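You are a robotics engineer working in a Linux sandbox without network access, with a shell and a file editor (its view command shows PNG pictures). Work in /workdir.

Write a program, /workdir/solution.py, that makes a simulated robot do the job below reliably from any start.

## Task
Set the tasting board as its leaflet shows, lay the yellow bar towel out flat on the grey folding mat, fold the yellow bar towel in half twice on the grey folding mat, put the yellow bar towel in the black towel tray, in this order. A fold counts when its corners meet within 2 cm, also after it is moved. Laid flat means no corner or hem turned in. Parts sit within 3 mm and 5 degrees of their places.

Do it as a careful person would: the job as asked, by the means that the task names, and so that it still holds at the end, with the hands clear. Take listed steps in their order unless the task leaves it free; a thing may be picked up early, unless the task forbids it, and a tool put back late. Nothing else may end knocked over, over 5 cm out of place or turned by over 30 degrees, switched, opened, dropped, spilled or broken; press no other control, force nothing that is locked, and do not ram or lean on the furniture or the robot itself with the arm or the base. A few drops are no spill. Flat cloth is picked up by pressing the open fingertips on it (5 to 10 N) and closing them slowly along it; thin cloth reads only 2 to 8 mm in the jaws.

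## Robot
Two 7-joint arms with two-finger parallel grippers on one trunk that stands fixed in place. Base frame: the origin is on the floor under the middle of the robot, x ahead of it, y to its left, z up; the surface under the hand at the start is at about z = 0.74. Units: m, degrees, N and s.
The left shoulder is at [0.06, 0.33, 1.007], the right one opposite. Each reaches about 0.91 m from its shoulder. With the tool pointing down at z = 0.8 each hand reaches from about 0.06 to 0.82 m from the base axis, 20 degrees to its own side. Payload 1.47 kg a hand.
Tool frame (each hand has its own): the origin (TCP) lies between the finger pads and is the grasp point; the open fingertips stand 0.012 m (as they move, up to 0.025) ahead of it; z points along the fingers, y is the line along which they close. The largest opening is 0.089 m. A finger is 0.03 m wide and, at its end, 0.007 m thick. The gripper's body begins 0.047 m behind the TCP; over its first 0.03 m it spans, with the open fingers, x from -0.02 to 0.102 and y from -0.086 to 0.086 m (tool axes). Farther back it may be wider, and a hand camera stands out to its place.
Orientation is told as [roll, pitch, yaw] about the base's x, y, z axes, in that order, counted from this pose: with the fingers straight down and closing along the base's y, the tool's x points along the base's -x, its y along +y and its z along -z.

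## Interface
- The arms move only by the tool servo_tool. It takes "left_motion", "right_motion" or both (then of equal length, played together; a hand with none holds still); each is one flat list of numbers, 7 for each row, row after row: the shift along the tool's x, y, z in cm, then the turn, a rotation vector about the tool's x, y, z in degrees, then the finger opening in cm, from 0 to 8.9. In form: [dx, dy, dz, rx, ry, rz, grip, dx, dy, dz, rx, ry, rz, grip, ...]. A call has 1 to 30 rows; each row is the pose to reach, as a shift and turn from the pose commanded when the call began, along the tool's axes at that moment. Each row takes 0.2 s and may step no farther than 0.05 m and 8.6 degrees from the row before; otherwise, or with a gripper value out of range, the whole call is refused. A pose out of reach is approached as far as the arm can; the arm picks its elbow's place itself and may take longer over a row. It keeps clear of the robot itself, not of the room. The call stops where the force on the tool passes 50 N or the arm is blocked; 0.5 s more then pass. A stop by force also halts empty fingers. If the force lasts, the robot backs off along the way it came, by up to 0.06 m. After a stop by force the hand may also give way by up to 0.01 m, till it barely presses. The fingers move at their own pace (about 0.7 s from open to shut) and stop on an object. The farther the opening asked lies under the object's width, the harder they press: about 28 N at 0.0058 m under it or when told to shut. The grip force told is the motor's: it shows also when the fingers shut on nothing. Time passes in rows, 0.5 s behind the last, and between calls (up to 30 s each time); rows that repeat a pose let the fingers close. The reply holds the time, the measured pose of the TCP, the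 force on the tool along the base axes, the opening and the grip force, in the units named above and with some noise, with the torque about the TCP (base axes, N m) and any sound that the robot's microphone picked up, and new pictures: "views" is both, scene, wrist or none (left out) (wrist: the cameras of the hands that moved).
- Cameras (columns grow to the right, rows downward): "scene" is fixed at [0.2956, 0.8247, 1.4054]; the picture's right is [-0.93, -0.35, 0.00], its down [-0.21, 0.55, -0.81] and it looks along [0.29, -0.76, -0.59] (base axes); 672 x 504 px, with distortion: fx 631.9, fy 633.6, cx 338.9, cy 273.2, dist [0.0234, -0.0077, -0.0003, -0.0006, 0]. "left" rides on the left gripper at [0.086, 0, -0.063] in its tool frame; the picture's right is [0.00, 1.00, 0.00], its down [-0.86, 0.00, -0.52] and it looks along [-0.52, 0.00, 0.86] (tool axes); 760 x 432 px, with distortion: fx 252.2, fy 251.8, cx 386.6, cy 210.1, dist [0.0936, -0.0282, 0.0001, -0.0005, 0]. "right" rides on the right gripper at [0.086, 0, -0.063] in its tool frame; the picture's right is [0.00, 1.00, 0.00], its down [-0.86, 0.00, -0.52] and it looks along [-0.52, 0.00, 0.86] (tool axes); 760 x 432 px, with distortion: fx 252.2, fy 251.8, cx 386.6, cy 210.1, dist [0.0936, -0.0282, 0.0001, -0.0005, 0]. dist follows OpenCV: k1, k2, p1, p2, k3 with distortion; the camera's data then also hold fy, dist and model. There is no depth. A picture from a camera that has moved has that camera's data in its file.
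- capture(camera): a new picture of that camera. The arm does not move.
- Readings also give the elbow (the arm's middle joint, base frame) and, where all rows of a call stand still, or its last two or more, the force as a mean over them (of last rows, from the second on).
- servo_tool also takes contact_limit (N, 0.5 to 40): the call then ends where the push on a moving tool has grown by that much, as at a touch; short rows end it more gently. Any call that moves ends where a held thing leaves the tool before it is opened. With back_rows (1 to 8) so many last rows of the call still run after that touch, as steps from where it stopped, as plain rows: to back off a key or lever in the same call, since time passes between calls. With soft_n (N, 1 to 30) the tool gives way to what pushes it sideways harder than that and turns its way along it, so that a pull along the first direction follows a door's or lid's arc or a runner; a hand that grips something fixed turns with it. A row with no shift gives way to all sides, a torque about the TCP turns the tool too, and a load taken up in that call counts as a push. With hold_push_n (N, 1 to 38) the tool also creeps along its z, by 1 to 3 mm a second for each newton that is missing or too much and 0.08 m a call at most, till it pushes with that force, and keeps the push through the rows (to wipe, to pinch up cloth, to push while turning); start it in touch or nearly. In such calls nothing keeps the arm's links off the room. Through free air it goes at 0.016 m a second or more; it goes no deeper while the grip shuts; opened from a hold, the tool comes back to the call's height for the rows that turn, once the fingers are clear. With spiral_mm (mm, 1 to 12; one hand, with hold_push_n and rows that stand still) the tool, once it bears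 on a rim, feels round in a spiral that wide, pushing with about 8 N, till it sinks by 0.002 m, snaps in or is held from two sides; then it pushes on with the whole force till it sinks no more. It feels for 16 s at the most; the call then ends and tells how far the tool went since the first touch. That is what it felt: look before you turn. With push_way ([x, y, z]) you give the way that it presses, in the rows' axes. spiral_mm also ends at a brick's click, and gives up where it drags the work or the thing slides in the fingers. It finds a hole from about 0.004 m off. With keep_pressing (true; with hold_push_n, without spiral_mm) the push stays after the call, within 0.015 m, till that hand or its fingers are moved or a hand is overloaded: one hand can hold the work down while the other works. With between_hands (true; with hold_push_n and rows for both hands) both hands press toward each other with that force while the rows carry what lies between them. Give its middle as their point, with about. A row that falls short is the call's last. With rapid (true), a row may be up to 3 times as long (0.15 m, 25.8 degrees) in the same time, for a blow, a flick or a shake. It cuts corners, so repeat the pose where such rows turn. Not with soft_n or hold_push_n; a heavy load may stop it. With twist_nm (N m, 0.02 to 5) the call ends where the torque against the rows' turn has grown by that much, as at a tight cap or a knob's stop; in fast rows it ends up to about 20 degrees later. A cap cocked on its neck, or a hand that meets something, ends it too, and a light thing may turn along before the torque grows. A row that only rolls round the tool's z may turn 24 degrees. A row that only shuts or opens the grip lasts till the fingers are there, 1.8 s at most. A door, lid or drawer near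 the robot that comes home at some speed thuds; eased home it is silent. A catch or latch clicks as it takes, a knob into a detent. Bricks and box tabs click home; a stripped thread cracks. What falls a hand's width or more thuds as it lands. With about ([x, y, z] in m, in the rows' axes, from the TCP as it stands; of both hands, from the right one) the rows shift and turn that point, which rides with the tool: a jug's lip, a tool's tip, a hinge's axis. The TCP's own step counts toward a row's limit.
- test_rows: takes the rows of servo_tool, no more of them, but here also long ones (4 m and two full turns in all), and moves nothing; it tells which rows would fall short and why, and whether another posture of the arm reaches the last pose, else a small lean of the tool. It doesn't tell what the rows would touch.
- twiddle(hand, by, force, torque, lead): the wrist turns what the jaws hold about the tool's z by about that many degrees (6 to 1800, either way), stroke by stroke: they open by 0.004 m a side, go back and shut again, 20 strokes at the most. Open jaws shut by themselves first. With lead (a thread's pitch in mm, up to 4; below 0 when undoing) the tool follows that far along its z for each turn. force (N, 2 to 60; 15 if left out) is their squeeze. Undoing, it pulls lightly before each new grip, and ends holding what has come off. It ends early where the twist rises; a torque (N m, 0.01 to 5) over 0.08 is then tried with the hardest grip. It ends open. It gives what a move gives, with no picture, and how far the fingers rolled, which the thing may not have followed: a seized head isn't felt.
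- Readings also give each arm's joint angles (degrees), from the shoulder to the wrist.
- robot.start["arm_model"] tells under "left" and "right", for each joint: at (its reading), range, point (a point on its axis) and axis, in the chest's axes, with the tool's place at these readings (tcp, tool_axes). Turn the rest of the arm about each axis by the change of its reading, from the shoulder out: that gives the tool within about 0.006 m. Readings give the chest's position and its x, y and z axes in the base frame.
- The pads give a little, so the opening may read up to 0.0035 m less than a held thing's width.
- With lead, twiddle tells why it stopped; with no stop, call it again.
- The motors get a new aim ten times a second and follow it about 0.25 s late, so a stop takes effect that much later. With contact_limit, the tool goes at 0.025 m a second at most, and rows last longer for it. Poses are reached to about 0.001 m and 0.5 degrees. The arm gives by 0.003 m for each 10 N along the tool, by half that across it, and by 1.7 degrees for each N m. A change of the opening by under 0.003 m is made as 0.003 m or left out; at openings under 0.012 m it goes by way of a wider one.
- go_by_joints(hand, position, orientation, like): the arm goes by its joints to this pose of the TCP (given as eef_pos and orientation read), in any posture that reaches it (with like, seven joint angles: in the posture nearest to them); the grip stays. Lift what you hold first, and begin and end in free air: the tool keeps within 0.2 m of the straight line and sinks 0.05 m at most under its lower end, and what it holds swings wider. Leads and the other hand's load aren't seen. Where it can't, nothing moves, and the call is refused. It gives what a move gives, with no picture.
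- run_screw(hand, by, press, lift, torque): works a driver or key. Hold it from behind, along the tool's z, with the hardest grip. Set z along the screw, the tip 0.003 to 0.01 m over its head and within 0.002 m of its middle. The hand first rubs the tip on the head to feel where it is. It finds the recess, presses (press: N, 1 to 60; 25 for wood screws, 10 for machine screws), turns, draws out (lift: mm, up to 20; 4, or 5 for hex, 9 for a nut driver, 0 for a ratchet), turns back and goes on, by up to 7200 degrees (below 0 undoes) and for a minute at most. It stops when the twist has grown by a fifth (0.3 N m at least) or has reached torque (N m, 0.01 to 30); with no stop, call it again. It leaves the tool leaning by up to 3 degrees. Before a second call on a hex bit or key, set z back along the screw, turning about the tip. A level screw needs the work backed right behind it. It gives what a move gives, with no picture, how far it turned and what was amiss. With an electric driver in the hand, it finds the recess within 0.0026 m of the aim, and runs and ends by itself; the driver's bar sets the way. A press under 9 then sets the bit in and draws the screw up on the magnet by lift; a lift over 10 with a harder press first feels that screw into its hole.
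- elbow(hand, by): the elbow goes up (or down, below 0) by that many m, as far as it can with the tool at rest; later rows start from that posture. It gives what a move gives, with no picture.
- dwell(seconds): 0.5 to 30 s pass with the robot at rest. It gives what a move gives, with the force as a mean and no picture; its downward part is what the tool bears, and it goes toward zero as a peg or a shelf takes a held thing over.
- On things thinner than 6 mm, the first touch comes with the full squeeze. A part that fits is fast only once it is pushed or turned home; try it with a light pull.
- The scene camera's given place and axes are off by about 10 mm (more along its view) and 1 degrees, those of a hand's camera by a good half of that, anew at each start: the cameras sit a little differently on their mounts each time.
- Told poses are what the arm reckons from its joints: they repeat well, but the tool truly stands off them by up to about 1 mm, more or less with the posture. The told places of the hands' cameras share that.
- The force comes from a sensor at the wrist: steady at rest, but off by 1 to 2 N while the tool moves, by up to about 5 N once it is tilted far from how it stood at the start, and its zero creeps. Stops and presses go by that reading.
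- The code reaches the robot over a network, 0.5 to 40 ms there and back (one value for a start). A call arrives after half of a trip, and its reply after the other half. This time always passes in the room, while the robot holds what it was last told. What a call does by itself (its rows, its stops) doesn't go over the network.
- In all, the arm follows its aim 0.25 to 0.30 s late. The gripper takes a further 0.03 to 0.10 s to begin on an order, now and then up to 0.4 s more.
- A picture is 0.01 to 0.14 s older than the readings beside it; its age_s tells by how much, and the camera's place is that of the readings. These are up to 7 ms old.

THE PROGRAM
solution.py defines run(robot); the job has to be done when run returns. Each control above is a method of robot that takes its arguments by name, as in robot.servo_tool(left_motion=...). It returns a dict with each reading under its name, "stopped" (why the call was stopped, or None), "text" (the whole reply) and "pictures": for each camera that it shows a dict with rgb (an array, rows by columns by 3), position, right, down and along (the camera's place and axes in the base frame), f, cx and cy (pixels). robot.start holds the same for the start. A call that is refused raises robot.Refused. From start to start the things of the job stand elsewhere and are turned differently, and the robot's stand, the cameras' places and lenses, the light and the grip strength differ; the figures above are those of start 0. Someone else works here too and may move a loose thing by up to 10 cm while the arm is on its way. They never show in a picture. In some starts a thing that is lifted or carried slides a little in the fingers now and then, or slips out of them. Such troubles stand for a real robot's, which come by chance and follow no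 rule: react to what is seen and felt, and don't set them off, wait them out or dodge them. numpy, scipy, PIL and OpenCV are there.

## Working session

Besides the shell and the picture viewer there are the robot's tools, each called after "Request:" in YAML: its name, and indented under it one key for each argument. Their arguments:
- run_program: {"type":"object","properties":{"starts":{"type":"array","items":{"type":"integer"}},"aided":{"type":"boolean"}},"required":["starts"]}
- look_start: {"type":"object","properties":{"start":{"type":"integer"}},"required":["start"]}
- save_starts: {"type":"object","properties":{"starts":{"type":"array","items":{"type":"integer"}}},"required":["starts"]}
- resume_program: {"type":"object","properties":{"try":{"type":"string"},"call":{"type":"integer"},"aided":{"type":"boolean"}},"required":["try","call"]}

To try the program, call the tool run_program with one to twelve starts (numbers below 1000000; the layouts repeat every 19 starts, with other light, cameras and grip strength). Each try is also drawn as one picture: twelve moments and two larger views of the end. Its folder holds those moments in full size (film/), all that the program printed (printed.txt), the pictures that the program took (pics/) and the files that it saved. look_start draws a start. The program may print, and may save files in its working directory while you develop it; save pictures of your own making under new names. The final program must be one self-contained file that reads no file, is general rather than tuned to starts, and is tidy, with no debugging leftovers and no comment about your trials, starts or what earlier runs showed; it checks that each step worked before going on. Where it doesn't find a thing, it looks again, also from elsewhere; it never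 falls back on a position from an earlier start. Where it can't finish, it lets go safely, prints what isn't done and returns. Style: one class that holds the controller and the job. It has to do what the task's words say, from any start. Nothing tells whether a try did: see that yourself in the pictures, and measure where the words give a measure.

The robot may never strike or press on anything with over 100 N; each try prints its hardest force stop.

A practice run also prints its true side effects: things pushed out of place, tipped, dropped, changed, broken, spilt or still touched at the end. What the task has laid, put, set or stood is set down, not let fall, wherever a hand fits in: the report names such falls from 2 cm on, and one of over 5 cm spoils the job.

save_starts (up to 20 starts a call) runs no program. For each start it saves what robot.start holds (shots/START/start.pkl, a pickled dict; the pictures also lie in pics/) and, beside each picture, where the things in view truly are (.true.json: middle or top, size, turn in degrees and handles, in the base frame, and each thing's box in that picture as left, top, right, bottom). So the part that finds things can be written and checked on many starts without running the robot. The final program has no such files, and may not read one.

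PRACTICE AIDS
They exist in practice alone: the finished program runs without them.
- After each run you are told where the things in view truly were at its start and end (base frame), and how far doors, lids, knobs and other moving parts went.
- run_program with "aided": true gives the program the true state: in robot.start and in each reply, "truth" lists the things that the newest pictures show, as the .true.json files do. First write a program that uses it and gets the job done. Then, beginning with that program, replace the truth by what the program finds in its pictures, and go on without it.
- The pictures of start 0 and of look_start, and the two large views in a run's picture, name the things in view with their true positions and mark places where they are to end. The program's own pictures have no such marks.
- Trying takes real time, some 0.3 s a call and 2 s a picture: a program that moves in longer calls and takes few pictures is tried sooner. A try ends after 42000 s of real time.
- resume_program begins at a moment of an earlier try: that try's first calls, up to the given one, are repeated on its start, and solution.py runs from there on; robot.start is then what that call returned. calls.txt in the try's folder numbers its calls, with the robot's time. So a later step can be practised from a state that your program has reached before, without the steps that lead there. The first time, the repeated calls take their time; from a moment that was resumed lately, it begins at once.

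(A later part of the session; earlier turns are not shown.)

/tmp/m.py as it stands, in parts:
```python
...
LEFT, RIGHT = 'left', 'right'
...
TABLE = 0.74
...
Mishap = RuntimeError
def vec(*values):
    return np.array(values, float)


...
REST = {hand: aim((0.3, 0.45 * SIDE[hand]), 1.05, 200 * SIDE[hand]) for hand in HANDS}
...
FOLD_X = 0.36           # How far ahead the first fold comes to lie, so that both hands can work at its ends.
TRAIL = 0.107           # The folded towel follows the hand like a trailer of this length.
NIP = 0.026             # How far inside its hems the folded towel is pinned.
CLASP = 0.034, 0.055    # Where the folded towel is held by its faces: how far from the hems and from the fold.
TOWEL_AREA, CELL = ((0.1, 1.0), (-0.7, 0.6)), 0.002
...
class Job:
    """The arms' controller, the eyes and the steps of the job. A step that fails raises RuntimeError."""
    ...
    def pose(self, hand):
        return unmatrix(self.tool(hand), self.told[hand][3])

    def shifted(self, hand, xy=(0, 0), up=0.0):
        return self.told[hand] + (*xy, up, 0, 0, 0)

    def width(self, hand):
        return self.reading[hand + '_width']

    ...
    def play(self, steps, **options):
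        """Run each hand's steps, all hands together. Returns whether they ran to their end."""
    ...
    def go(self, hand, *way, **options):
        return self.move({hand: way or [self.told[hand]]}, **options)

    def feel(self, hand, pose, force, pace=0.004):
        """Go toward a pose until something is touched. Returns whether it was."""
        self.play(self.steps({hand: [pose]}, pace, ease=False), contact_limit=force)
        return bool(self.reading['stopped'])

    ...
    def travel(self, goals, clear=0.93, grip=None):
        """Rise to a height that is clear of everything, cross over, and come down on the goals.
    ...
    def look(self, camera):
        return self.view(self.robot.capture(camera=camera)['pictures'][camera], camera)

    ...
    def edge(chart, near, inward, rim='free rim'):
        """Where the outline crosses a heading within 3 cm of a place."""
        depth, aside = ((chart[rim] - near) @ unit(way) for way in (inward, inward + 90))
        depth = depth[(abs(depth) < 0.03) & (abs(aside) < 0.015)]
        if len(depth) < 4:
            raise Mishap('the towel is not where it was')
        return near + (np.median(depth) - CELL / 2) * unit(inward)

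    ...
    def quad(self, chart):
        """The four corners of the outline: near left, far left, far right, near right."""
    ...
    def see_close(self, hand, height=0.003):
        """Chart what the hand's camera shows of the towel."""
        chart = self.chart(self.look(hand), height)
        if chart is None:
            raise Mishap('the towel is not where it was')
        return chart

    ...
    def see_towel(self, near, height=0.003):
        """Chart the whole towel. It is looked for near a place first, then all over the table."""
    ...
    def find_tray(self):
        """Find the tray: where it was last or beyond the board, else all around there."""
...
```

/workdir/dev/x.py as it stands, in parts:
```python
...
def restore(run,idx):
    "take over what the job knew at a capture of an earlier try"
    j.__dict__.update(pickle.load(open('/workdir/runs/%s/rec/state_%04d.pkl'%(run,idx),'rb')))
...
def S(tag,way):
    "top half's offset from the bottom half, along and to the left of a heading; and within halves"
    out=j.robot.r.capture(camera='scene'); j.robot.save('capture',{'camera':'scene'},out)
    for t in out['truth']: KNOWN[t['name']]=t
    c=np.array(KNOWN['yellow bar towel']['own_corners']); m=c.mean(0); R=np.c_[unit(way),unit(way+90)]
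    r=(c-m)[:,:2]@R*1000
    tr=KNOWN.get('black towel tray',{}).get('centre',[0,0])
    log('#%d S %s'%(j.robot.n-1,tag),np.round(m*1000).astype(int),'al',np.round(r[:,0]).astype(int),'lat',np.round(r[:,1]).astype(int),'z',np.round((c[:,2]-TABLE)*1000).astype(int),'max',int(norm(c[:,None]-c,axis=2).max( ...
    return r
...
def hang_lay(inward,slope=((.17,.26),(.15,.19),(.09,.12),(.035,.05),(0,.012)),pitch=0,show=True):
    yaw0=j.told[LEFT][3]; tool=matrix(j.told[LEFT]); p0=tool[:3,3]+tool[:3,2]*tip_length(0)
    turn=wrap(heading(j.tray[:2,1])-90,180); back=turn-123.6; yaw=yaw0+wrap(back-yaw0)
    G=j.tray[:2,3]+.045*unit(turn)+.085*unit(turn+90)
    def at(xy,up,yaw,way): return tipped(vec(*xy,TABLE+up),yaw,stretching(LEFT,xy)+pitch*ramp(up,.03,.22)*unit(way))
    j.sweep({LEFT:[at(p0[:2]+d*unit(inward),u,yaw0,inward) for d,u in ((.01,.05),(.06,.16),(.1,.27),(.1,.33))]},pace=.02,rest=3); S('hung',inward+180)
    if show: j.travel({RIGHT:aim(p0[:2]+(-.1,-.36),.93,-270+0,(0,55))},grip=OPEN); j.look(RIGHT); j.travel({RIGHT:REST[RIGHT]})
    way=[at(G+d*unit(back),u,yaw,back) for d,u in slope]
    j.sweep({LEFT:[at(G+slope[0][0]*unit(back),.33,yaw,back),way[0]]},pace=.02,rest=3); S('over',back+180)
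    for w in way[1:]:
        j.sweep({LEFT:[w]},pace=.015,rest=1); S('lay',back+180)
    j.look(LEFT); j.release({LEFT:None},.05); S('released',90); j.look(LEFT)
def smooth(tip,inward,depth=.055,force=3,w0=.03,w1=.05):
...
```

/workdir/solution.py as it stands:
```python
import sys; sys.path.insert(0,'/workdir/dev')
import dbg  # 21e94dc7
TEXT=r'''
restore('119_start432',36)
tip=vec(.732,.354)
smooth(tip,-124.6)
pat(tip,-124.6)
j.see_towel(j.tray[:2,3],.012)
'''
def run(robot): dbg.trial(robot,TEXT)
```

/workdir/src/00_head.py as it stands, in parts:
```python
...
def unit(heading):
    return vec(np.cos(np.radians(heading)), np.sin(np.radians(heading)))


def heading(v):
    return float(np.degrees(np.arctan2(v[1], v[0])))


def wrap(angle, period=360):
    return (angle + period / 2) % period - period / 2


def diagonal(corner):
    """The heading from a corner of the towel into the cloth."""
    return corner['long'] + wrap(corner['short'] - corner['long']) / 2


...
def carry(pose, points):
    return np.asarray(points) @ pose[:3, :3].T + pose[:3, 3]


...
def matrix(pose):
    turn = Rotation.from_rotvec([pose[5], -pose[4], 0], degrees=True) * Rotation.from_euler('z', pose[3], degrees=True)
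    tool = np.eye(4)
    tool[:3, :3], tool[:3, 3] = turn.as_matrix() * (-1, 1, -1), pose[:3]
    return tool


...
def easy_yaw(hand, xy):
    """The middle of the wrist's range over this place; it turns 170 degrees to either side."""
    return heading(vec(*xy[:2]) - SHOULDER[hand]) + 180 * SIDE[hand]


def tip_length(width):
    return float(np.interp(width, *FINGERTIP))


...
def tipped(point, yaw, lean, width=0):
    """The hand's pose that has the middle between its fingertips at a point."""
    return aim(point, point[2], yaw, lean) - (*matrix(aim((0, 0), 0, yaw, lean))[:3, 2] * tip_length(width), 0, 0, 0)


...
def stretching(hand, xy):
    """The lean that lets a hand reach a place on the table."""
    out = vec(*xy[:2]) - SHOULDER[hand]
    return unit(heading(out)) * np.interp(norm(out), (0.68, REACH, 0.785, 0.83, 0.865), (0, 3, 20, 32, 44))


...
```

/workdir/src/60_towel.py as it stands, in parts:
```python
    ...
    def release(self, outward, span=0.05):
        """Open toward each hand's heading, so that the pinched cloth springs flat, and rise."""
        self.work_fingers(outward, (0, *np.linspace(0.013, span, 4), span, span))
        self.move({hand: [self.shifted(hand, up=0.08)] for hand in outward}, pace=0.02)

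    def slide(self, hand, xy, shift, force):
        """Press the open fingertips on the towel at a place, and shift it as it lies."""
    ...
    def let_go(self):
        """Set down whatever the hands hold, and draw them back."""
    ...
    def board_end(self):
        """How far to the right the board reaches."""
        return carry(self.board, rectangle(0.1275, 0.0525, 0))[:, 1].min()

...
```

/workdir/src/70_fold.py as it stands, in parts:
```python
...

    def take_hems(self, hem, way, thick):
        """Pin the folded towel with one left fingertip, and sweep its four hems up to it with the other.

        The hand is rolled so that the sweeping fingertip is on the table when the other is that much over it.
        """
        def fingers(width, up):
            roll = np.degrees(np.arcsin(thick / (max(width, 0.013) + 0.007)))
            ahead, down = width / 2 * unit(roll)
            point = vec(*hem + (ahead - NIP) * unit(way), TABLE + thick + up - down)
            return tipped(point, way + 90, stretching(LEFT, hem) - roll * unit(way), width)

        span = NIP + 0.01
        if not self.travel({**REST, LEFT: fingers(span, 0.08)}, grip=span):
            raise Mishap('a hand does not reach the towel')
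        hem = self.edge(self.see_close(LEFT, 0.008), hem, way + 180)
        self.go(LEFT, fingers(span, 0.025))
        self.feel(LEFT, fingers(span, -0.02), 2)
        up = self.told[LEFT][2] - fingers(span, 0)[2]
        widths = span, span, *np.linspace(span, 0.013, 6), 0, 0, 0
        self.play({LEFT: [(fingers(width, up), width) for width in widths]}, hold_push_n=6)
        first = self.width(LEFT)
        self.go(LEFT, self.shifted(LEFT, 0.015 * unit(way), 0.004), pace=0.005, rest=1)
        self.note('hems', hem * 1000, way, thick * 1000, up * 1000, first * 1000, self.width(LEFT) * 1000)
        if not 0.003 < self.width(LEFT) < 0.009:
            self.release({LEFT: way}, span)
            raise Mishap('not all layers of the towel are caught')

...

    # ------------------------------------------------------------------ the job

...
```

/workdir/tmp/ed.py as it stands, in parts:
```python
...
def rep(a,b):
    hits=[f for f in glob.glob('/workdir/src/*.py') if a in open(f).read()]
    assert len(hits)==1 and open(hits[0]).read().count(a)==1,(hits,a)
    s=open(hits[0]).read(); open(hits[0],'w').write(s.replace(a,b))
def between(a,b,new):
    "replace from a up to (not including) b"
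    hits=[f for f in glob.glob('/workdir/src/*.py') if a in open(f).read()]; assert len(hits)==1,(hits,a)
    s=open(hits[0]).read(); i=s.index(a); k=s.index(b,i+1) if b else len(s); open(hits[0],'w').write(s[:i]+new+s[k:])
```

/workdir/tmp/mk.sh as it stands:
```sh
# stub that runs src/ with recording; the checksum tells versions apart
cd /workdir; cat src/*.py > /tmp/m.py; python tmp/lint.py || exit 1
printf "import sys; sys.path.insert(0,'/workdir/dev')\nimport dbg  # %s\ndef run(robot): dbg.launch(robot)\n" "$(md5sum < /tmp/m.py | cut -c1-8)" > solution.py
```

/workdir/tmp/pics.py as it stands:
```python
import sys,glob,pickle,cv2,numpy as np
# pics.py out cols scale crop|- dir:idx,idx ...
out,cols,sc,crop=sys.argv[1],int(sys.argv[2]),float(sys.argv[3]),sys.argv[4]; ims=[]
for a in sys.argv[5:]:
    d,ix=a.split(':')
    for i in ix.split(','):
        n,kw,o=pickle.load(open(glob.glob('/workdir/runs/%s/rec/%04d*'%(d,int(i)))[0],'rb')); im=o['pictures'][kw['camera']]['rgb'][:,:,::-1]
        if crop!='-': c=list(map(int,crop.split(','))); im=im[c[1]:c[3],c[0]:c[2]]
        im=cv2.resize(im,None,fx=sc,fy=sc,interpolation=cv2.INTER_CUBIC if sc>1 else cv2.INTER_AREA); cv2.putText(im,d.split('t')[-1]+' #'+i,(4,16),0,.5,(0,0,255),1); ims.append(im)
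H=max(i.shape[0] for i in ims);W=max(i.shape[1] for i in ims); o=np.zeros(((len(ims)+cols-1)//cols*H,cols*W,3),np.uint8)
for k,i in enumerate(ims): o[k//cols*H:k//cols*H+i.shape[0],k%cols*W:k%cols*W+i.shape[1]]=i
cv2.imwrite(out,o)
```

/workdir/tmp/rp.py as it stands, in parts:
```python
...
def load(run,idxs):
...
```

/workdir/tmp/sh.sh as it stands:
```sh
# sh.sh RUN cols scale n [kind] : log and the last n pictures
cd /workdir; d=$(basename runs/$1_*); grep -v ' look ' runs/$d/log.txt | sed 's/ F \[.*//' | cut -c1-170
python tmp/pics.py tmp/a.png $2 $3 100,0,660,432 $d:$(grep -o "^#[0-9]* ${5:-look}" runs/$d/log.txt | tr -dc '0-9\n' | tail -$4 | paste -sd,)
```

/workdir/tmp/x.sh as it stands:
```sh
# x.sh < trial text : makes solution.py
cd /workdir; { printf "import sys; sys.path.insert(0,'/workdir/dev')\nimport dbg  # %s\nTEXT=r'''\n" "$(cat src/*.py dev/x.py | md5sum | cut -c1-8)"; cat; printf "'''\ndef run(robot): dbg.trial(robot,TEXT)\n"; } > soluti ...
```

View /workdir/tmp/a.png

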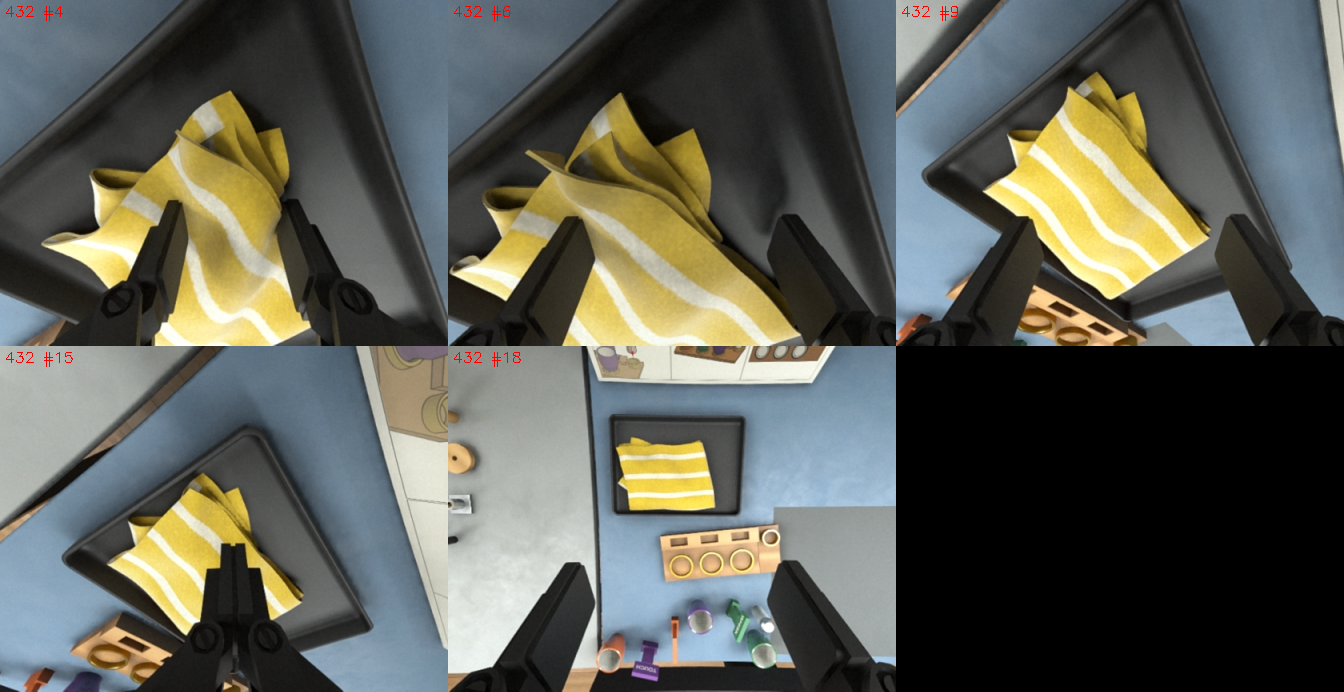

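```bash
cd /workdir && cat > tmp/lay.py <<'E'
import glob,json,numpy as np
seen={}
for d in sorted(glob.glob('/workdir/shots/*')):
    n=int(''.join(c for c in d.split('/')[-1] if c.isdigit()))%19
    if n in seen: continue
    T={}
    for f in glob.glob(d+'/**/*.true.json',recursive=True):
        o=json.load(open(f)); o=o if isinstance(o,list) else o.get('things',o)
        for t in o: T.setdefault(t['name'],t)
    seen[n]=T
for n,T in sorted(seen.items()):
    g=lambda k:np.array(T[k].get('centre',T[k].get('middle',T[k].get('top'))))[:2] if k in T else np.full(2,np.nan)
    tr=g('black towel tray'); print(n,'tray',tr,'board-tray',np.round(g('tasting board')-tr,3),T['tasting board'].get('yaw_deg',T['tasting board'].get('turn')),'mat-tray',np.round(g('grey folding mat')-tr,3),'leaf',np.round(g('leaflet')-tr,3))
print(T['tasting board'].keys())
E
python tmp/lay.py 2>&1 | tail -22
```

```text
0 tray [0.72  0.205] board-tray [-0.2  -0.04] None mat-tray [-0.25  -0.455] leaf [nan nan]
1 tray [0.67  0.255] board-tray [-0.184 -0.129] None mat-tray [-0.25  -0.455] leaf [nan nan]
2 tray [0.67  0.255] board-tray [-0.182 -0.109] None mat-tray [-0.25  -0.455] leaf [nan nan]
3 tray [0.67  0.255] board-tray [-0.199 -0.02 ] None mat-tray [-0.25  -0.455] leaf [nan nan]
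4 tray [0.72  0.255] board-tray [-0.175 -0.001] None mat-tray [-0.25  -0.455] leaf [nan nan]
5 tray [0.62  0.305] board-tray [-0.199 -0.16 ] None mat-tray [-0.25  -0.455] leaf [nan nan]
6 tray [nan nan] board-tray [nan nan] None mat-tray [nan nan] leaf [nan nan]
7 tray [0.62  0.305] board-tray [-0.199 -0.026] None mat-tray [-0.25  -0.455] leaf [nan nan]
8 tray [0.67  0.255] board-tray [-0.205 -0.145] None mat-tray [-0.25  -0.455] leaf [nan nan]
9 tray [0.72  0.355] board-tray [-0.202 -0.107] None mat-tray [-0.25  -0.455] leaf [nan nan]
10 tray [0.67  0.355] board-tray [-0.184 -0.062] None mat-tray [-0.25  -0.455] leaf [nan nan]
11 tray [0.67  0.255] board-tray [-0.199 -0.067] None mat-tray [-0.25  -0.455] leaf [nan nan]
12 tray [0.62  0.305] board-tray [-0.203 -0.008] None mat-tray [-0.25  -0.455] leaf [nan nan]
13 tray [0.67  0.305] board-tray [-0.194 -0.082] None mat-tray [-0.25  -0.455] leaf [nan nan]
14 tray [0.67  0.255] board-tray [-0.181 -0.093] None mat-tray [-0.25  -0.455] leaf [nan nan]
15 tray [0.62  0.305] board-tray [-0.193 -0.191] None mat-tray [-0.25  -0.455] leaf [nan nan]
16 tray [0.67  0.255] board-tray [-0.181  0.018] None mat-tray [-0.25  -0.455] leaf [nan nan]
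17 tray [0.67  0.255] board-tray [-0.176 -0.054] None mat-tray [-0.25  -0.455] leaf [nan nan]
18 tray [0.67  0.355] board-tray [-0.19  -0.028] None mat-tray [-0.25  -0.455] leaf [nan nan]
dict_keys(['name', 'centre', 'size', 'yaw', 'tilt', 'foot_top_z', 'box'])
```

```bash
cd /workdir && cp -r src src_bak_120 && cat tmp/ed.py && cd tmp && python - <<'E'
from ed import *
between('    def take_hems(','    # ------------------------------------------------------------------ the job','''    def take_stack(self, corner):
        """Set the left fingertips on the table on both sides of the four corners, and close them till all layers buckle."""
        def fingers(width, up):
            return tipped(vec(*tip + STRADDLE * unit(inward), TABLE + up), yaw, stretching(LEFT, tip), width)

        tip, inward, span = corner['tip'], diagonal(corner), 0.085
        yaw = easy_yaw(LEFT, tip) + wrap(inward - easy_yaw(LEFT, tip))
        if not self.travel({**REST, LEFT: fingers(span, 0.08)}, grip=span):
            raise Mishap('a hand does not reach the towel')
        tip = self.tip(self.see_close(LEFT, 0.006), tip, inward, 0.04)
        self.go(LEFT, fingers(span, 0.015))
        self.feel(LEFT, fingers(span, -0.02), 2)
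        up = self.told[LEFT][2] - fingers(span, 0)[2]
        widths = span, *np.linspace(span, 0.013, 14), 0, 0, 0
        self.play({LEFT: [(fingers(width, up), width) for width in widths]}, hold_push_n=4)
        first = self.width(LEFT)
        self.go(LEFT, self.shifted(LEFT, -0.015 * unit(inward), 0.006), pace=0.005, rest=1)
        self.note('hems', tip * 1000, inward, up * 1000, first * 1000, self.width(LEFT) * 1000)
        if self.width(LEFT) < 0.005:
            self.release({LEFT: None}, 0.06)
            raise Mishap('not all layers of the towel are caught')

    def tow(self, way, knots):
        """Draw the folded towel by its corners through (x, y, height) knots, and let go.

        It stays flat, since its halves would curl up if they hung. The hand turns as the towel trails it.
        """
        tool, yaw = matrix(self.told[LEFT]), self.told[LEFT][3]
        knots = np.array([tool[:3, 3] + tool[:3, 2] * tip_length(0) - (0, 0, TABLE), *knots])
        marks = np.r_[0, np.cumsum(norm(np.diff(knots, axis=0), axis=1))]
        tail, turn, poses = knots[0, :2] - TRAIL * unit(way), 0, []
        for mark in np.linspace(0, marks[-1], int(marks[-1] / 0.005) + 2)[1:]:
            *xy, up = (np.interp(mark, marks, values) for values in knots.T)
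            turn = wrap(heading(xy - tail) - way)
            tail = xy - TRAIL * unit(way + turn)
            poses.append(tipped(vec(*xy, TABLE + up), yaw + turn, stretching(LEFT, xy)))
        self.sweep({LEFT: poses}, pace=0.012, rest=2)
        self.note('towed', way + turn, self.width(LEFT) * 1000)
        self.release({LEFT: None}, 0.05)

    def stow(self, chart):
        """Draw the folded towel round behind the board and over the rim into the tray."""
        for tries in itertools.count():
            self.find_tray()
            inside = carry(np.linalg.inv(self.tray), np.c_[chart['rim'], np.zeros(len(chart['rim']))])[:, :2]
            self.note('in tray', inside.min(0) * 1000, inside.max(0) * 1000)
            if (abs(inside) < (0.1, 0.135)).all():
                return
            if tries == 5:
                raise RuntimeError('the towel is not in the tray')
            middle, corner = chart['middle'], self.quad(chart)[1]
            try:
                if self.tray[1, 3] - middle[1] < 0.04:
                    self.slide(LEFT, middle, self.tray[:2, 3] - middle, 4)
                else:
                    self.take_stack(corner)
                    self.tow(heading(corner['tip'] - middle), self.course(corner['tip']))
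                    middle = self.tray[:2, 3]
            except Mishap as error:
                self.note('mishap', error)
                self.let_go()
            chart = self.see_towel(middle, 0.012)

    def course(self, tip):
        """The (x, y, height) knots that lead the corners from their place round the board's end and into the tray.

        The last leg turns the trailing towel square to the tray.
        """
        along = 90 + wrap(heading(self.tray[:2, 1]) - 90, 180)
        lane = [(*self.tray[:2, 3] + mark * unit(along) + aside * unit(along - 90), up) for mark, aside, up in LANE]
        bend = [(lane[0][0] - 0.06, min(tip[1] + 0.02, self.board_end() - 0.11), 0.015)] * int(tip[0] < lane[0][0] - 0.08)
        return bend + [knot for knot in lane[:-1] if knot[1] > tip[1] + 0.02] + lane[-1:]

''')
rep('''TRAIL = 0.107           # The folded towel follows the hand like a trailer of this length.
NIP = 0.026             # How far inside its hems the folded towel is pinned.
''','''TRAIL = 0.14            # The folded towel follows the hand like a trailer of this length.
STRADDLE = 0.022        # How far inside its corners the folded towel is taken.
LANE = ((-0.25, -0.015, 0.025), (-0.18, -0.015, 0.055), (-0.09, -0.015, 0.055), (-0.01, -0.015, 0.035), (0.05, 0.005, 0.025),
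        (0.085, 0.05, 0.014))
''')
E
cd .. && cat >> dev/x.py <<'E'
def logged_tow():
    tow=Job.tow
    def towing(s,way,knots):
        plain=Job.sweep
        def sweep(s,ways,**kw):
            (hand,poses),=ways.items()
            for k in range(0,len(poses),20):
                ok=plain(s,{hand:poses[k:k+20]},**{**kw,'rest':1}); S('tow',90)
            return ok
        Job.sweep=sweep
        try: return tow(s,way,knots)
        finally: Job.sweep=plain
    Job.tow=towing
E
sh tmp/mk.sh; sh tmp/x.sh <<'E'
restore('117_start432',163)
chart=j.see_towel(vec(.43,-.2),.01); logged_tow()
j.stow(chart); S('end',90)
E
```

```text
import glob
def rep(a,b):
    hits=[f for f in glob.glob('/workdir/src/*.py') if a in open(f).read()]
    assert len(hits)==1 and open(hits[0]).read().count(a)==1,(hits,a)
    s=open(hits[0]).read(); open(hits[0],'w').write(s.replace(a,b))
def between(a,b,new):
    "replace from a up to (not including) b"
    hits=[f for f in glob.glob('/workdir/src/*.py') if a in open(f).read()]; assert len(hits)==1,(hits,a)
    s=open(hits[0]).read(); i=s.index(a); k=s.index(b,i+1) if b else len(s); open(hits[0],'w').write(s[:i]+new+s[k:])
```

Request:
resume_program:
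  try: "117_start432"
  call: 163
  aided: true

```text
start 432: the program ran to its end; ended at 427 s after 31 calls; force stops 0; side effects: none; picture: runs/121_start432/film.png
truly, at the start (base frame, m): tasting board middle [0.489, 0.162, 0.752], turned -85.0 degrees; orange tasting cup middle [0.283, 0.397, 0.766], turned -84.0 degrees; orange name sign middle [0.321, 0.263, 0.78], turned 1.0 degrees; green tasting cup middle [0.29, 0.081, 0.766], turned 174.0 degrees; green name sign middle [0.362, 0.133, 0.78], turned 158.0 degrees; purple tasting cup middle [0.359, 0.21, 0.766], turned 85.0 degrees; purple name sign middle [0.273, 0.32, 0.78], turned -104.0 degrees; cocoa shaker middle [0.353, 0.076, 0.769], turned -56.0 degrees; yellow bar towel middle [0.676, -0.088, 0.744], its own corners [[0.638, 0.101, 0.741], [0.703, -0.044, 0.743], [0.692, -0.173, 0.743], [0.632, 0.033, 0.742]], 44% lying open; grey folding mat top [0.42, -0.2, 0.74], turned 90.0 degrees; black towel tray inside top [0.67, 0.255, 0.744], turned 90.0 degrees; black towel tray middle [0.67, 0.255, 0.752], turned -90.0 degrees
truly, at the end (base frame, m): tasting board middle [0.489, 0.162, 0.752], turned -85.0 degrees; orange tasting cup middle [0.283, 0.397, 0.766], turned -84.0 degrees; orange name sign middle [0.321, 0.263, 0.78], turned 1.0 degrees; green tasting cup middle [0.29, 0.081, 0.766], turned 174.0 degrees; green name sign middle [0.362, 0.133, 0.78], turned 158.0 degrees; purple tasting cup middle [0.359, 0.21, 0.766], turned 85.0 degrees; purple name sign middle [0.273, 0.32, 0.78], turned -104.0 degrees; cocoa shaker middle [0.353, 0.076, 0.769], turned -56.0 degrees; yellow bar towel middle [0.678, 0.262, 0.755], its own corners [[0.726, 0.371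, 0.778], [0.726, 0.363, 0.765], [0.725, 0.373, 0.755], [0.731, 0.357, 0.75]], 20% lying open; grey folding mat top [0.42, -0.2, 0.74], turned 90.0 degrees; black towel tray inside top [0.674, 0.256, 0.744], turned 89.0 degrees; orange t-shirt middle [0.41, -0.605, 0.749], its own corners (two of the hem, then the upper outer ends) [[0.438, -0.589, 0.748], [0.516, -0.511, 0.755], [0.49, -0.829, 0.741], [0.511, -0.538, 0.748]], the middle of its top edge [0.534, -0.574, 0.742], 46% lying open; black towel tray middle [0.674, 0.256, 0.752], turned -91.0 degrees
```

```bash
cd /workdir && sh tmp/sh.sh 121 4 .75 10 '\(look\|S\)'
```

```text
  t378 in tray [-309.95  -561.211] [-153.557 -347.226]
  t398 hems [492.731 -93.236] -134.339 1.432 7.2 7.2
#14 S tow [599 -74 780] al [ 2 -2  2 -3] lat [ 5  4 -3 -6] z [59 38 31 31] max 30 w 7.2 84.7
#16 S tow [658   3 790] al [ 1 -3  2 -2] lat [ 6  4 -2 -6] z [69 49 41 42] max 29 w 7.2 84.7
#18 S tow [666  96 822] al [ 0 -3  3  1] lat [ 5  2 -2 -7] z [101  80  73  73] max 30 w 7.2 84.7
#20 S tow [665 196 818] al [-1 -4  3  2] lat [ 5  2  0 -6] z [97 77 69 69] max 30 w 6.8 84.7
#22 S tow [676 291 797] al [-1 -4  3  3] lat [ 4  1 -1 -6] z [76 56 48 48] max 29 w 6.8 84.7
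#24 S tow [736 353 781] al [ 0 -4  3  1] lat [ 5  2 -1 -7] z [60 39 32 32] max 30 w 7.2 84.7
  t418 towed 63.933 7.2
  t427 in tray [-73.954 -91.346] [ 75.577 122.655]
#31 S end [727 366 762] al [ 5 -3  7 -9] lat [ 1  1  2 -4] z [38 25 15 10] max 31 w 88.7 88.7
```

View /workdir/tmp/a.png

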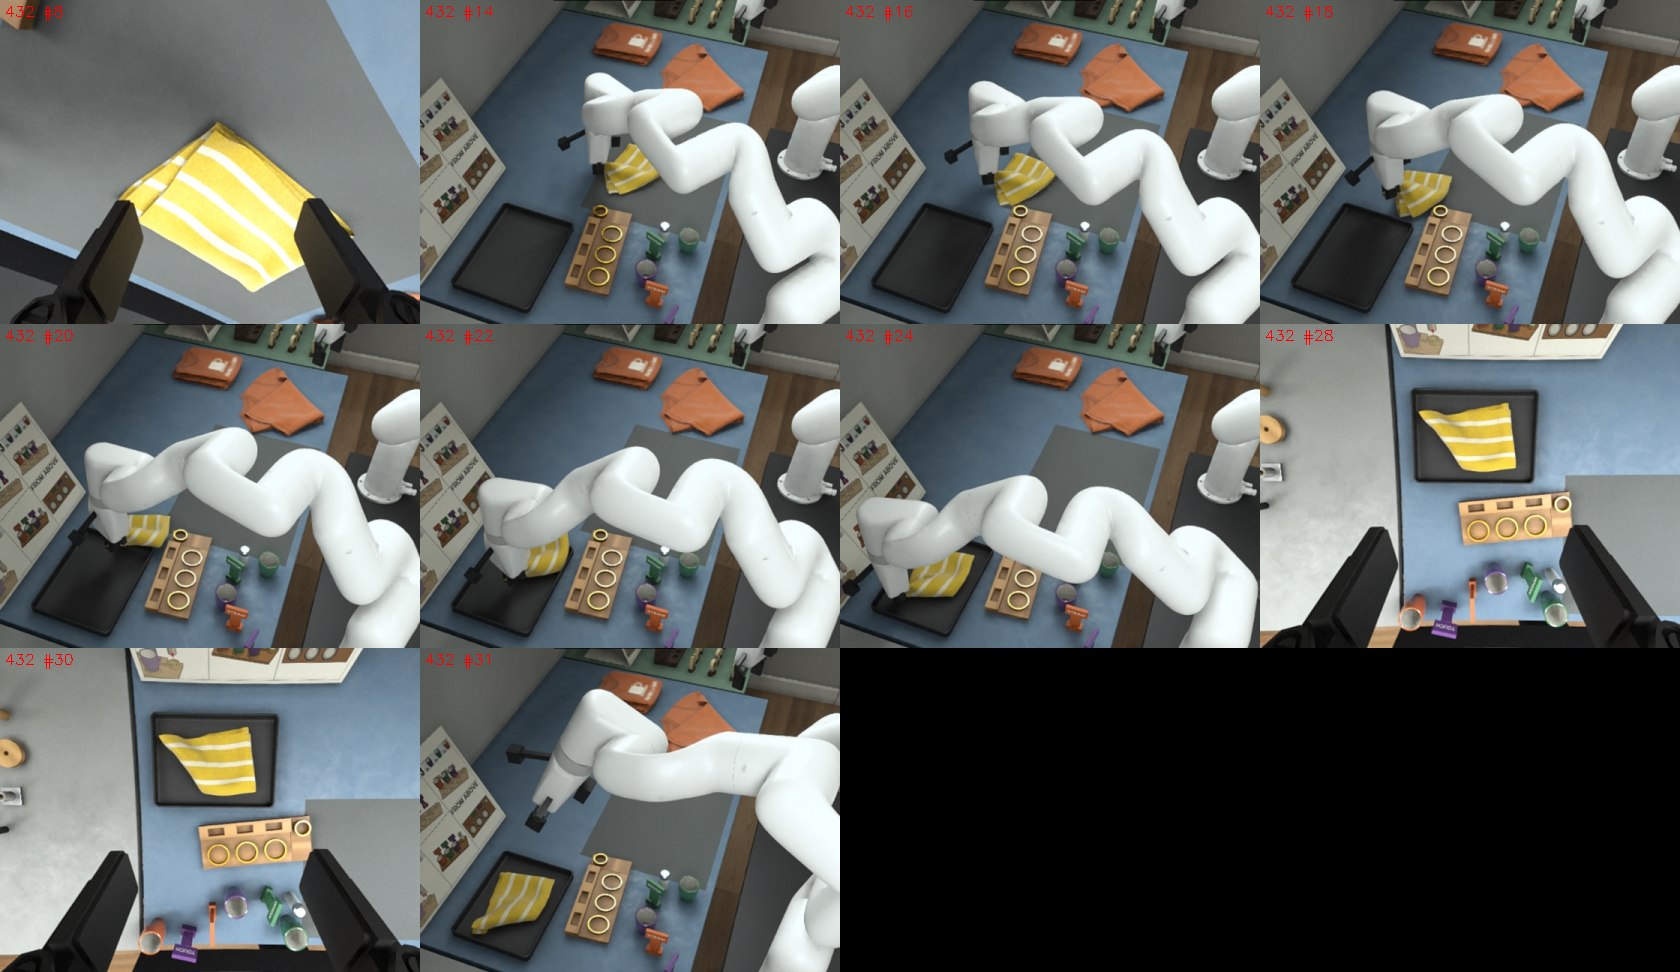

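```bash
cd /workdir && ls runs/100_start386 | tr '\n' ' '; for n in 091 092 093 094 095 096 097 098 099 100 101 102 103 104 105 106 107 108 109 110 112 113 114; do d=runs/${n}_start386; [ -d $d ] || continue; echo "== $n: $(grep -v ' look ' $d/log.txt | sed 's/ F \[.*//; s/  */ /g' | cut -c1-90 | tail -40 | awk 'NR<=2{print} {l[NR]=$0} END{print l[NR-1]; print l[NR]}' | tr '\n' '|')"; done
```

```text
calls.txt film film.png log.txt main.py pics printed.txt rec solution.py == 091:  t59 calibrate 0.772 [ -3.277 3.05 -10.981 4.803 -4.923 -2.251]| t66 flat? blunt [ 0.197 0.197 -0.574 47.271] misfit [ -59.293 -136.269 0.071 -272.361 9.9| t448 TRAY [-10.051 -7.223 4.752 0.439 10.305]|#202 end [770 346 745] [[-17,8,7],[16,10,2],[18,13,0],[-16,-29,0]] max 54 w 88.8 88.8|
== 092: P 92 (0.026, 30)|#1 start [ 494 -114 741] [[3,4,4],[2,2,0],[-4,-3,2],[0,-2,0]] max 10 w 88.8 88.8|#20 down [ 494 -122 741] [[16,-5,1],[10,-7,0],[-14,11,3],[-12,-1,1]] max 33 w 5.6 38.1|#23 laid [ 494 -122 741] [[16,-5,1],[10,-7,0],[-14,11,3],[-12,-1,1]] max 33 w 30.0 38.1|
== 093: P 93 ('right', 0.026, 0)|nip d 0.026 lean 0 edge [ 444. -315.] moved -3 up -0.9 W 6.7|#35 down [ 484 -120 741] [[25,-4,0],[9,-19,0],[-22,21,1],[-11,1,0]] max 53 w 38.1 4.8|#38 laid [ 484 -120 741] [[25,-4,0],[9,-19,0],[-22,21,1],[-11,1,0]] max 53 w 38.1 30.0|
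== 094: P 94 ('right', 0.036, 0)|nip d 0.036 lean 0 edge [ 444. -315.] moved -3 up -0.9 W 4.8|#35 down [ 494 -180 741] [[13,5,1],[8,-3,0],[-4,10,1],[-17,-13,0]] max 33 w 48.5 4.8|#38 laid [ 494 -180 741] [[12,5,1],[8,-3,0],[-3,10,1],[-16,-13,0]] max 32 w 48.5 30.3|
== 095: P 95 ('right', 0.046, 0)|nip d 0.046 lean 0 edge [ 444. -315.] moved -3 up -0.6 W 4.4|#35 down [ 494 -163 741] [[22,3,0],[4,-16,0],[-9,11,2],[-18,1,0]] max 40 w 58.1 4.4|#38 laid [ 493 -163 741] [[22,3,0],[5,-16,0],[-8,11,2],[-17,1,0]] max 39 w 58.1 30.0|
== 096: P 96 ('right', 0.02, 0)|nip d 0.02 lean 0 edge [ 444. -315.] moved -3 up -0.9 W 4.8|#35 down [ 475 -115 741] [[23,-1,0],[5,-19,0],[-17,13,5],[-12,8,4]] max 42 w 31.8 6.3|#38 laid [ 475 -115 741] [[23,-1,0],[5,-19,0],[-17,13,5],[-12,8,4]] max 42 w 31.8 30.0|
== 097: {'tip': array([ 0.444, -0.32 ]), 'way': -85.96229076385498}|nip d 0.024 lean 0 edge [ 444. -321.] -86 moved 1 up 6.4 W 2.2|#34 towed 88 [ 502 -228 741] [[-4,3,4],[-2,2,0],[5,-4,2],[2,-1,0]] max 11 w 0.0 35.5|#37 free [ 502 -228 741] [[-4,3,4],[-2,2,0],[5,-4,2],[2,-1,0]] max 11 w 35.9 35.5|
== 098: P 98 pleat|{'tip': array([ 0.444, -0.32 ]), 'way': -85.96229076385498}|#18 towed 89 [677 145 746] [[-14,14,1],[1,-8,0],[8,-3,3],[5,-5,1]] max 27 w 1.9 44.8|#21 free [677 142 746] [[-14,14,1],[1,-7,0],[8,-2,2],[5,-4,0]] max 27 w 40.0 44.8|
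== 099: P 99 nips|{'tip': array([ 0.444, -0.32 ]), 'way': -85.96229076385498}|#31 towed 88 [625 166 752] [[-1,6,17],[-1,7,15],[3,-5,0],[0,-7,0]] max 21 w 4.8 35.9|#34 free [625 170 752] [[-1,5,17],[-1,6,15],[3,-6,0],[0,-7,0]] max 20 w 35.5 35.9|
== 100: P 100 (0.024, 0.006, 0.04)|nip d 0.024 lean 0 edge [ 444. -315.] -86 moved -5 up -1.0 W 5.2|#30 down [626 171 760] al [ 9 8 -8 -10] lat [ 4 3 -5 -3] max 27 w 4.1|#33 free [626 176 760] al [ 9 9 -8 -9] lat [ 4 3 -5 -3] max 26 w 36.3|
== 101: P 101 (0.036, 0.006, 0.04)|nip d 0.024 lean 0 edge [ 444. -315.] -86 moved -5 up -1.1 W 6.3|#30 down [624 171 761] al [ 11 9 -10 -11] lat [ 4 2 -5 -2] max 30 w 4.4|#33 free [624 171 761] al [ 11 9 -10 -11] lat [ 5 2 -5 -2] max 30 w 35.5|
== 102: P 102 (0.024, 0.012, 0.04)|nip d 0.024 lean 0 edge [ 444. -315.] -86 moved -5 up -0.9 W 5.2|#30 down [623 174 762] al [ 8 8 -7 -9] lat [ 3 4 -4 -2] max 27 w 4.1|#33 free [623 179 762] al [ 8 8 -7 -8] lat [ 3 4 -4 -2] max 26 w 36.3|
== 103: P 103 (0.018, 0.006, 0.06)|nip d 0.024 lean 0 edge [ 444. -315.] -86 moved -5 up -0.9 W 5.2|#30 down [622 184 762] al [ 10 9 -9 -10] lat [ 4 4 -5 -3] max 30 w 4.1|#33 free [622 195 762] al [ 10 10 -10 -10] lat [ 4 4 -5 -3] max 29 w 35.9|
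== 104: #6 !! ['left hand out of reach, approached as far as the arm can: row 17 (row 17: the arm |#9 !! ['left hand out of reach, approached as far as the arm can: row 5 (row 5: the arm wo|Refused: row 1 steps farther than a row can; nothing moved||
== 105: P 105 (45, 0.012)|#1 start [ 494 -114 742] al [-4 -2 3 2] lat [ 3 2 -4 0] max 10 w 88.8|#19 moved 4.4 [ 495 -210 744] al [ 4 2 -2 -3] lat [ 6 2 -6 -2] max 13 w 34.8|#22 free [ 495 -210 744] al [ 4 1 -2 -3] lat [ 6 2 -6 -2] max 13 w 34.8|
== 106: P 106 (45, 0.024)|#1 start [ 494 -114 742] al [-4 -2 3 2] lat [ 3 2 -4 0] max 10 w 88.8|#19 moved 4.8 [ 495 -199 744] al [ 3 1 -2 -3] lat [ 5 2 -5 -1] max 11 w 34.8|#22 free [ 495 -199 744] al [ 3 1 -2 -3] lat [ 5 2 -5 -1] max 11 w 34.8|
== 107: P 107 (55, 0.035)|#1 start [ 494 -114 742] al [-4 -2 3 2] lat [ 3 2 -4 0] max 10 w 88.8|#19 moved 4.4 [ 485 -182 743] al [ 1 -1 1 -1] lat [ 3 2 -4 0] max 7 w 34.8|#22 free [ 485 -182 744] al [ 1 -1 1 -1] lat [ 3 2 -4 0] max 7 w 34.8|
== 108: P 108 (55, 0.035)|scoop 55 0.035 edge [ 430. -315.] up 1.2 W 4.4|#37 down [ 447 -102 742] al [ 4 16 -18 -3] lat [ 24 3 -20 -7] max 49 w 34.8|#40 free [ 447 -102 742] al [ 4 16 -18 -3] lat [ 24 3 -20 -7] max 49 w 34.8|
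== 109: P 109 (45, 0.03)|scoop 45 0.03 edge [ 430. -315.] up -1.2 W 4.8|#37 down [ 484 -154 744] al [ 3 8 -15 4] lat [ 9 8 -14 -4] max 32 w 34.8|#40 free [ 484 -154 744] al [ 3 7 -15 5] lat [ 9 8 -14 -4] max 31 w 34.8|
== 110:  t367 flank 4.277| t377 scoop [ 443.918 -317.008] -85.962 0.762 4.8| t431 in tray [ -71.831 -111.431] [ 80.757 108.448]|#31 end [662 160 745] [[-9,7,4],[-7,8,0],[8,-6,7],[6,-8,6]] max 21 w 88.8 88.4|
== 112: P 112 [(0.026, 0.005), (0.026, 0.008), (0.034, 0.006)]|#1 S start [ 494 -114 742] al [ 4 2 -3 -2] lat [-3 -2 4 0] z [5 1 3 1] max 10 w 88.8 88.8|#47 S raised [480 -40 775] al [ 2 5 -2 -5] lat [-4 4 3 -3] z [46 39 36 19] max 27 w 3.7 44|#52 S free [483 -15 742] al [ 5 3 -1 -7] lat [-3 0 5 -1] z [3 1 2 2] max 12 w 49.6 44.4|
== 113: P 113 [(0.02, 0.006), (0.04, 0.006), (0.03, 0.003)]|#1 S start [ 494 -114 742] al [ 4 2 -3 -2] lat [-3 -2 4 0] z [5 1 3 1] max 10 w 88.8 88.8|#47 S raised [483 -48 751] al [ 16 -1 -4 -11] lat [ 8 -10 2 -1] z [33 1 5 4] max 40 w 10.4|#52 S free [490 -39 741] al [ 40 -9 -13 -18] lat [ 7 -17 6 4] z [1 1 2 1] max 58 w 49.6 40|
== 114: P 114 0|#1 S start [ 494 -114 742] al [ 4 2 -3 -2] lat [-3 -2 4 0] z [5 1 3 1] max 10 w 88.8 88.8| t412 in tray [ -79.653 -111.44 ] [ 72.261 104.502]|#36 S end [784 347 746] al [ 4 4 -1 -8] lat [-5 0 4 0] z [8 5 5 5] max 13 w 88.8 88.8|
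```

```bash
cd /workdir && cp src/70_fold.py tmp/70_straddle.py && cp src_bak_120/*.py src/ && cat >> dev/x.py <<'E'
def hemof(chart):
    middle,size,turn=cv2.minAreaRect(chart['rim'].astype(np.float32)); way=90+wrap(turn+90*(size[1]>size[0])-90,180)
    return middle+max(size)/2*unit(way),way
def nip(hem,way,depth,thick,force=6,out=.01,show=True,thick1=None,dive=0):
    span=depth+out; thick1=thick if thick1 is None else thick1
    def f(width,up):
        t=np.interp(width,(.013,span),(thick1,thick))
        roll=np.degrees(np.arcsin(t/(max(width,.013)+.007))); ahead,down=width/2*unit(roll)
        return tipped(vec(*hem+(ahead-depth)*unit(way),TABLE+t+up-down),way+90,stretching(LEFT,hem)-roll*unit(way),width)
    j.travel({**REST,LEFT:f(span,.08)},grip=span); hem=j.edge(j.see_close(LEFT,.008),hem,way+180)
    j.go(LEFT,f(span,.025)); j.feel(LEFT,f(span,-.02),2); up=j.told[LEFT][2]-f(span,0)[2]
    W=[span,span,*np.linspace(span,.013,9),0,0,0]
    for a,b in ((0,3),(3,6),(6,8),(8,11),(11,14)) if show else ((0,14),):
        j.play({LEFT:[(f(w,up),w) for w in W[a:b]]},hold_push_n=force)
        r=j.reading; tq=np.array(r['left_ft_torque'])@matrix(j.told[LEFT])[:3,0]
        log('  w %.1f dz %.1f Fz %.1f tq %.3f'%(j.width(LEFT)*1000,(j.pose(LEFT)[2]-f(W[b-1],0)[2])*1000,r['left_force'][2],tq))
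        if show: j.look(LEFT)
    j.go(LEFT,j.shifted(LEFT,.015*unit(way),.004),pace=.005,rest=1); S('tug',way)
    j.go(LEFT,j.shifted(LEFT,.01*unit(way),.04),pace=.01,rest=1); S('lift',way); j.look(LEFT)
    j.go(LEFT,j.shifted(LEFT,.01*unit(way),-.04),pace=.01,rest=1)
    j.release({LEFT:way},.036); S('released',way)
E
sh tmp/x.sh <<'E'
restore('117_start432',163)
hem,way=hemof(j.see_towel(vec(.43,-.2),.01))
nip(hem,way,.034,.005)
E
```

```text
(no output)
```

Request:
resume_program:
  try: "117_start432"
  call: 163
  aided: true

```text
start 432: the program ran to its end; ended at 400 s after 26 calls; force stops 0; side effects: none; picture: runs/122_start432/film.png
truly, at the start (base frame, m): tasting board middle [0.489, 0.162, 0.752], turned -85.0 degrees; orange tasting cup middle [0.283, 0.397, 0.766], turned -84.0 degrees; orange name sign middle [0.321, 0.263, 0.78], turned 1.0 degrees; green tasting cup middle [0.29, 0.081, 0.766], turned 174.0 degrees; green name sign middle [0.362, 0.133, 0.78], turned 158.0 degrees; purple tasting cup middle [0.359, 0.21, 0.766], turned 85.0 degrees; purple name sign middle [0.273, 0.32, 0.78], turned -104.0 degrees; cocoa shaker middle [0.353, 0.076, 0.769], turned -56.0 degrees; yellow bar towel middle [0.676, -0.088, 0.744], its own corners [[0.638, 0.101, 0.741], [0.703, -0.044, 0.743], [0.692, -0.173, 0.743], [0.632, 0.033, 0.742]], 44% lying open; grey folding mat top [0.42, -0.2, 0.74], turned 90.0 degrees; black towel tray inside top [0.67, 0.255, 0.744], turned 90.0 degrees; black towel tray middle [0.67, 0.255, 0.752], turned -90.0 degrees
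truly, at the end (base frame, m): tasting board middle [0.489, 0.162, 0.752], turned -85.0 degrees; orange tasting cup middle [0.283, 0.397, 0.766], turned -84.0 degrees; orange name sign middle [0.321, 0.263, 0.78], turned 1.0 degrees; green tasting cup middle [0.29, 0.081, 0.766], turned 174.0 degrees; green name sign middle [0.362, 0.133, 0.78], turned 158.0 degrees; purple tasting cup middle [0.359, 0.21, 0.766], turned 85.0 degrees; purple name sign middle [0.273, 0.32, 0.78], turned -104.0 degrees; cocoa shaker middle [0.353, 0.076, 0.769], turned -56.0 degrees; yellow bar towel middle [0.417, -0.149, 0.745], its own corners [[0.485, -0.058, 0.752], [0.483, -0.059, 0.746], [0.486, -0.049, 0.746], [0.484, -0.053, 0.741]], 26% lying open; grey folding mat top [0.42, -0.2, 0.74], turned 90.0 degrees; black towel tray inside top [0.674, 0.256, 0.744], turned 89.0 degrees; orange t-shirt middle [0.41, -0.605, 0.749], its own corners (two of the hem, then the upper outer ends) [[0.438, -0.589, 0.748], [0.516, -0.511, 0.755], [0.49, -0.829, 0.741], [0.511, -0.538, 0.748]], the middle of its top edge [0.534, -0.574, 0.742], 46% lying open; black towel tray middle [0.674, 0.256, 0.752], turned -91.0 degrees
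```

```bash
cd /workdir && sed -i 's/ 100,0,660,432 / ${6:-100,0,660,432} /' tmp/sh.sh && sh tmp/sh.sh 122 3 1.7 6 look 230,120,560,400
```

```text
  w 44.8 dz -0.9 Fz 6.8 tq 0.183
  w 31.5 dz -1.0 Fz 5.9 tq 0.176
  w 22.4 dz -1.1 Fz 6.2 tq 0.155
  w 12.3 dz -0.6 Fz 5.6 tq 0.131
  w 6.1 dz 0.2 Fz 5.6 tq 0.037
#19 S tug [480 -97 757] al [-15   4  10   2] lat [ 0  4 -1 -3] z [36 14 18  1] max 38 w 4.0 44.1
#21 S lift [480 -82 781] al [-16  -3   4  15] lat [-6 -1 -1  8] z [63 47 52  1] max 70 w 4.0 44.1
#26 S released [484 -55 746] al [-3 -4  6  2] lat [ 0  2 -2  0] z [12  6  6  1] max 12 w 35.5 44.1
```

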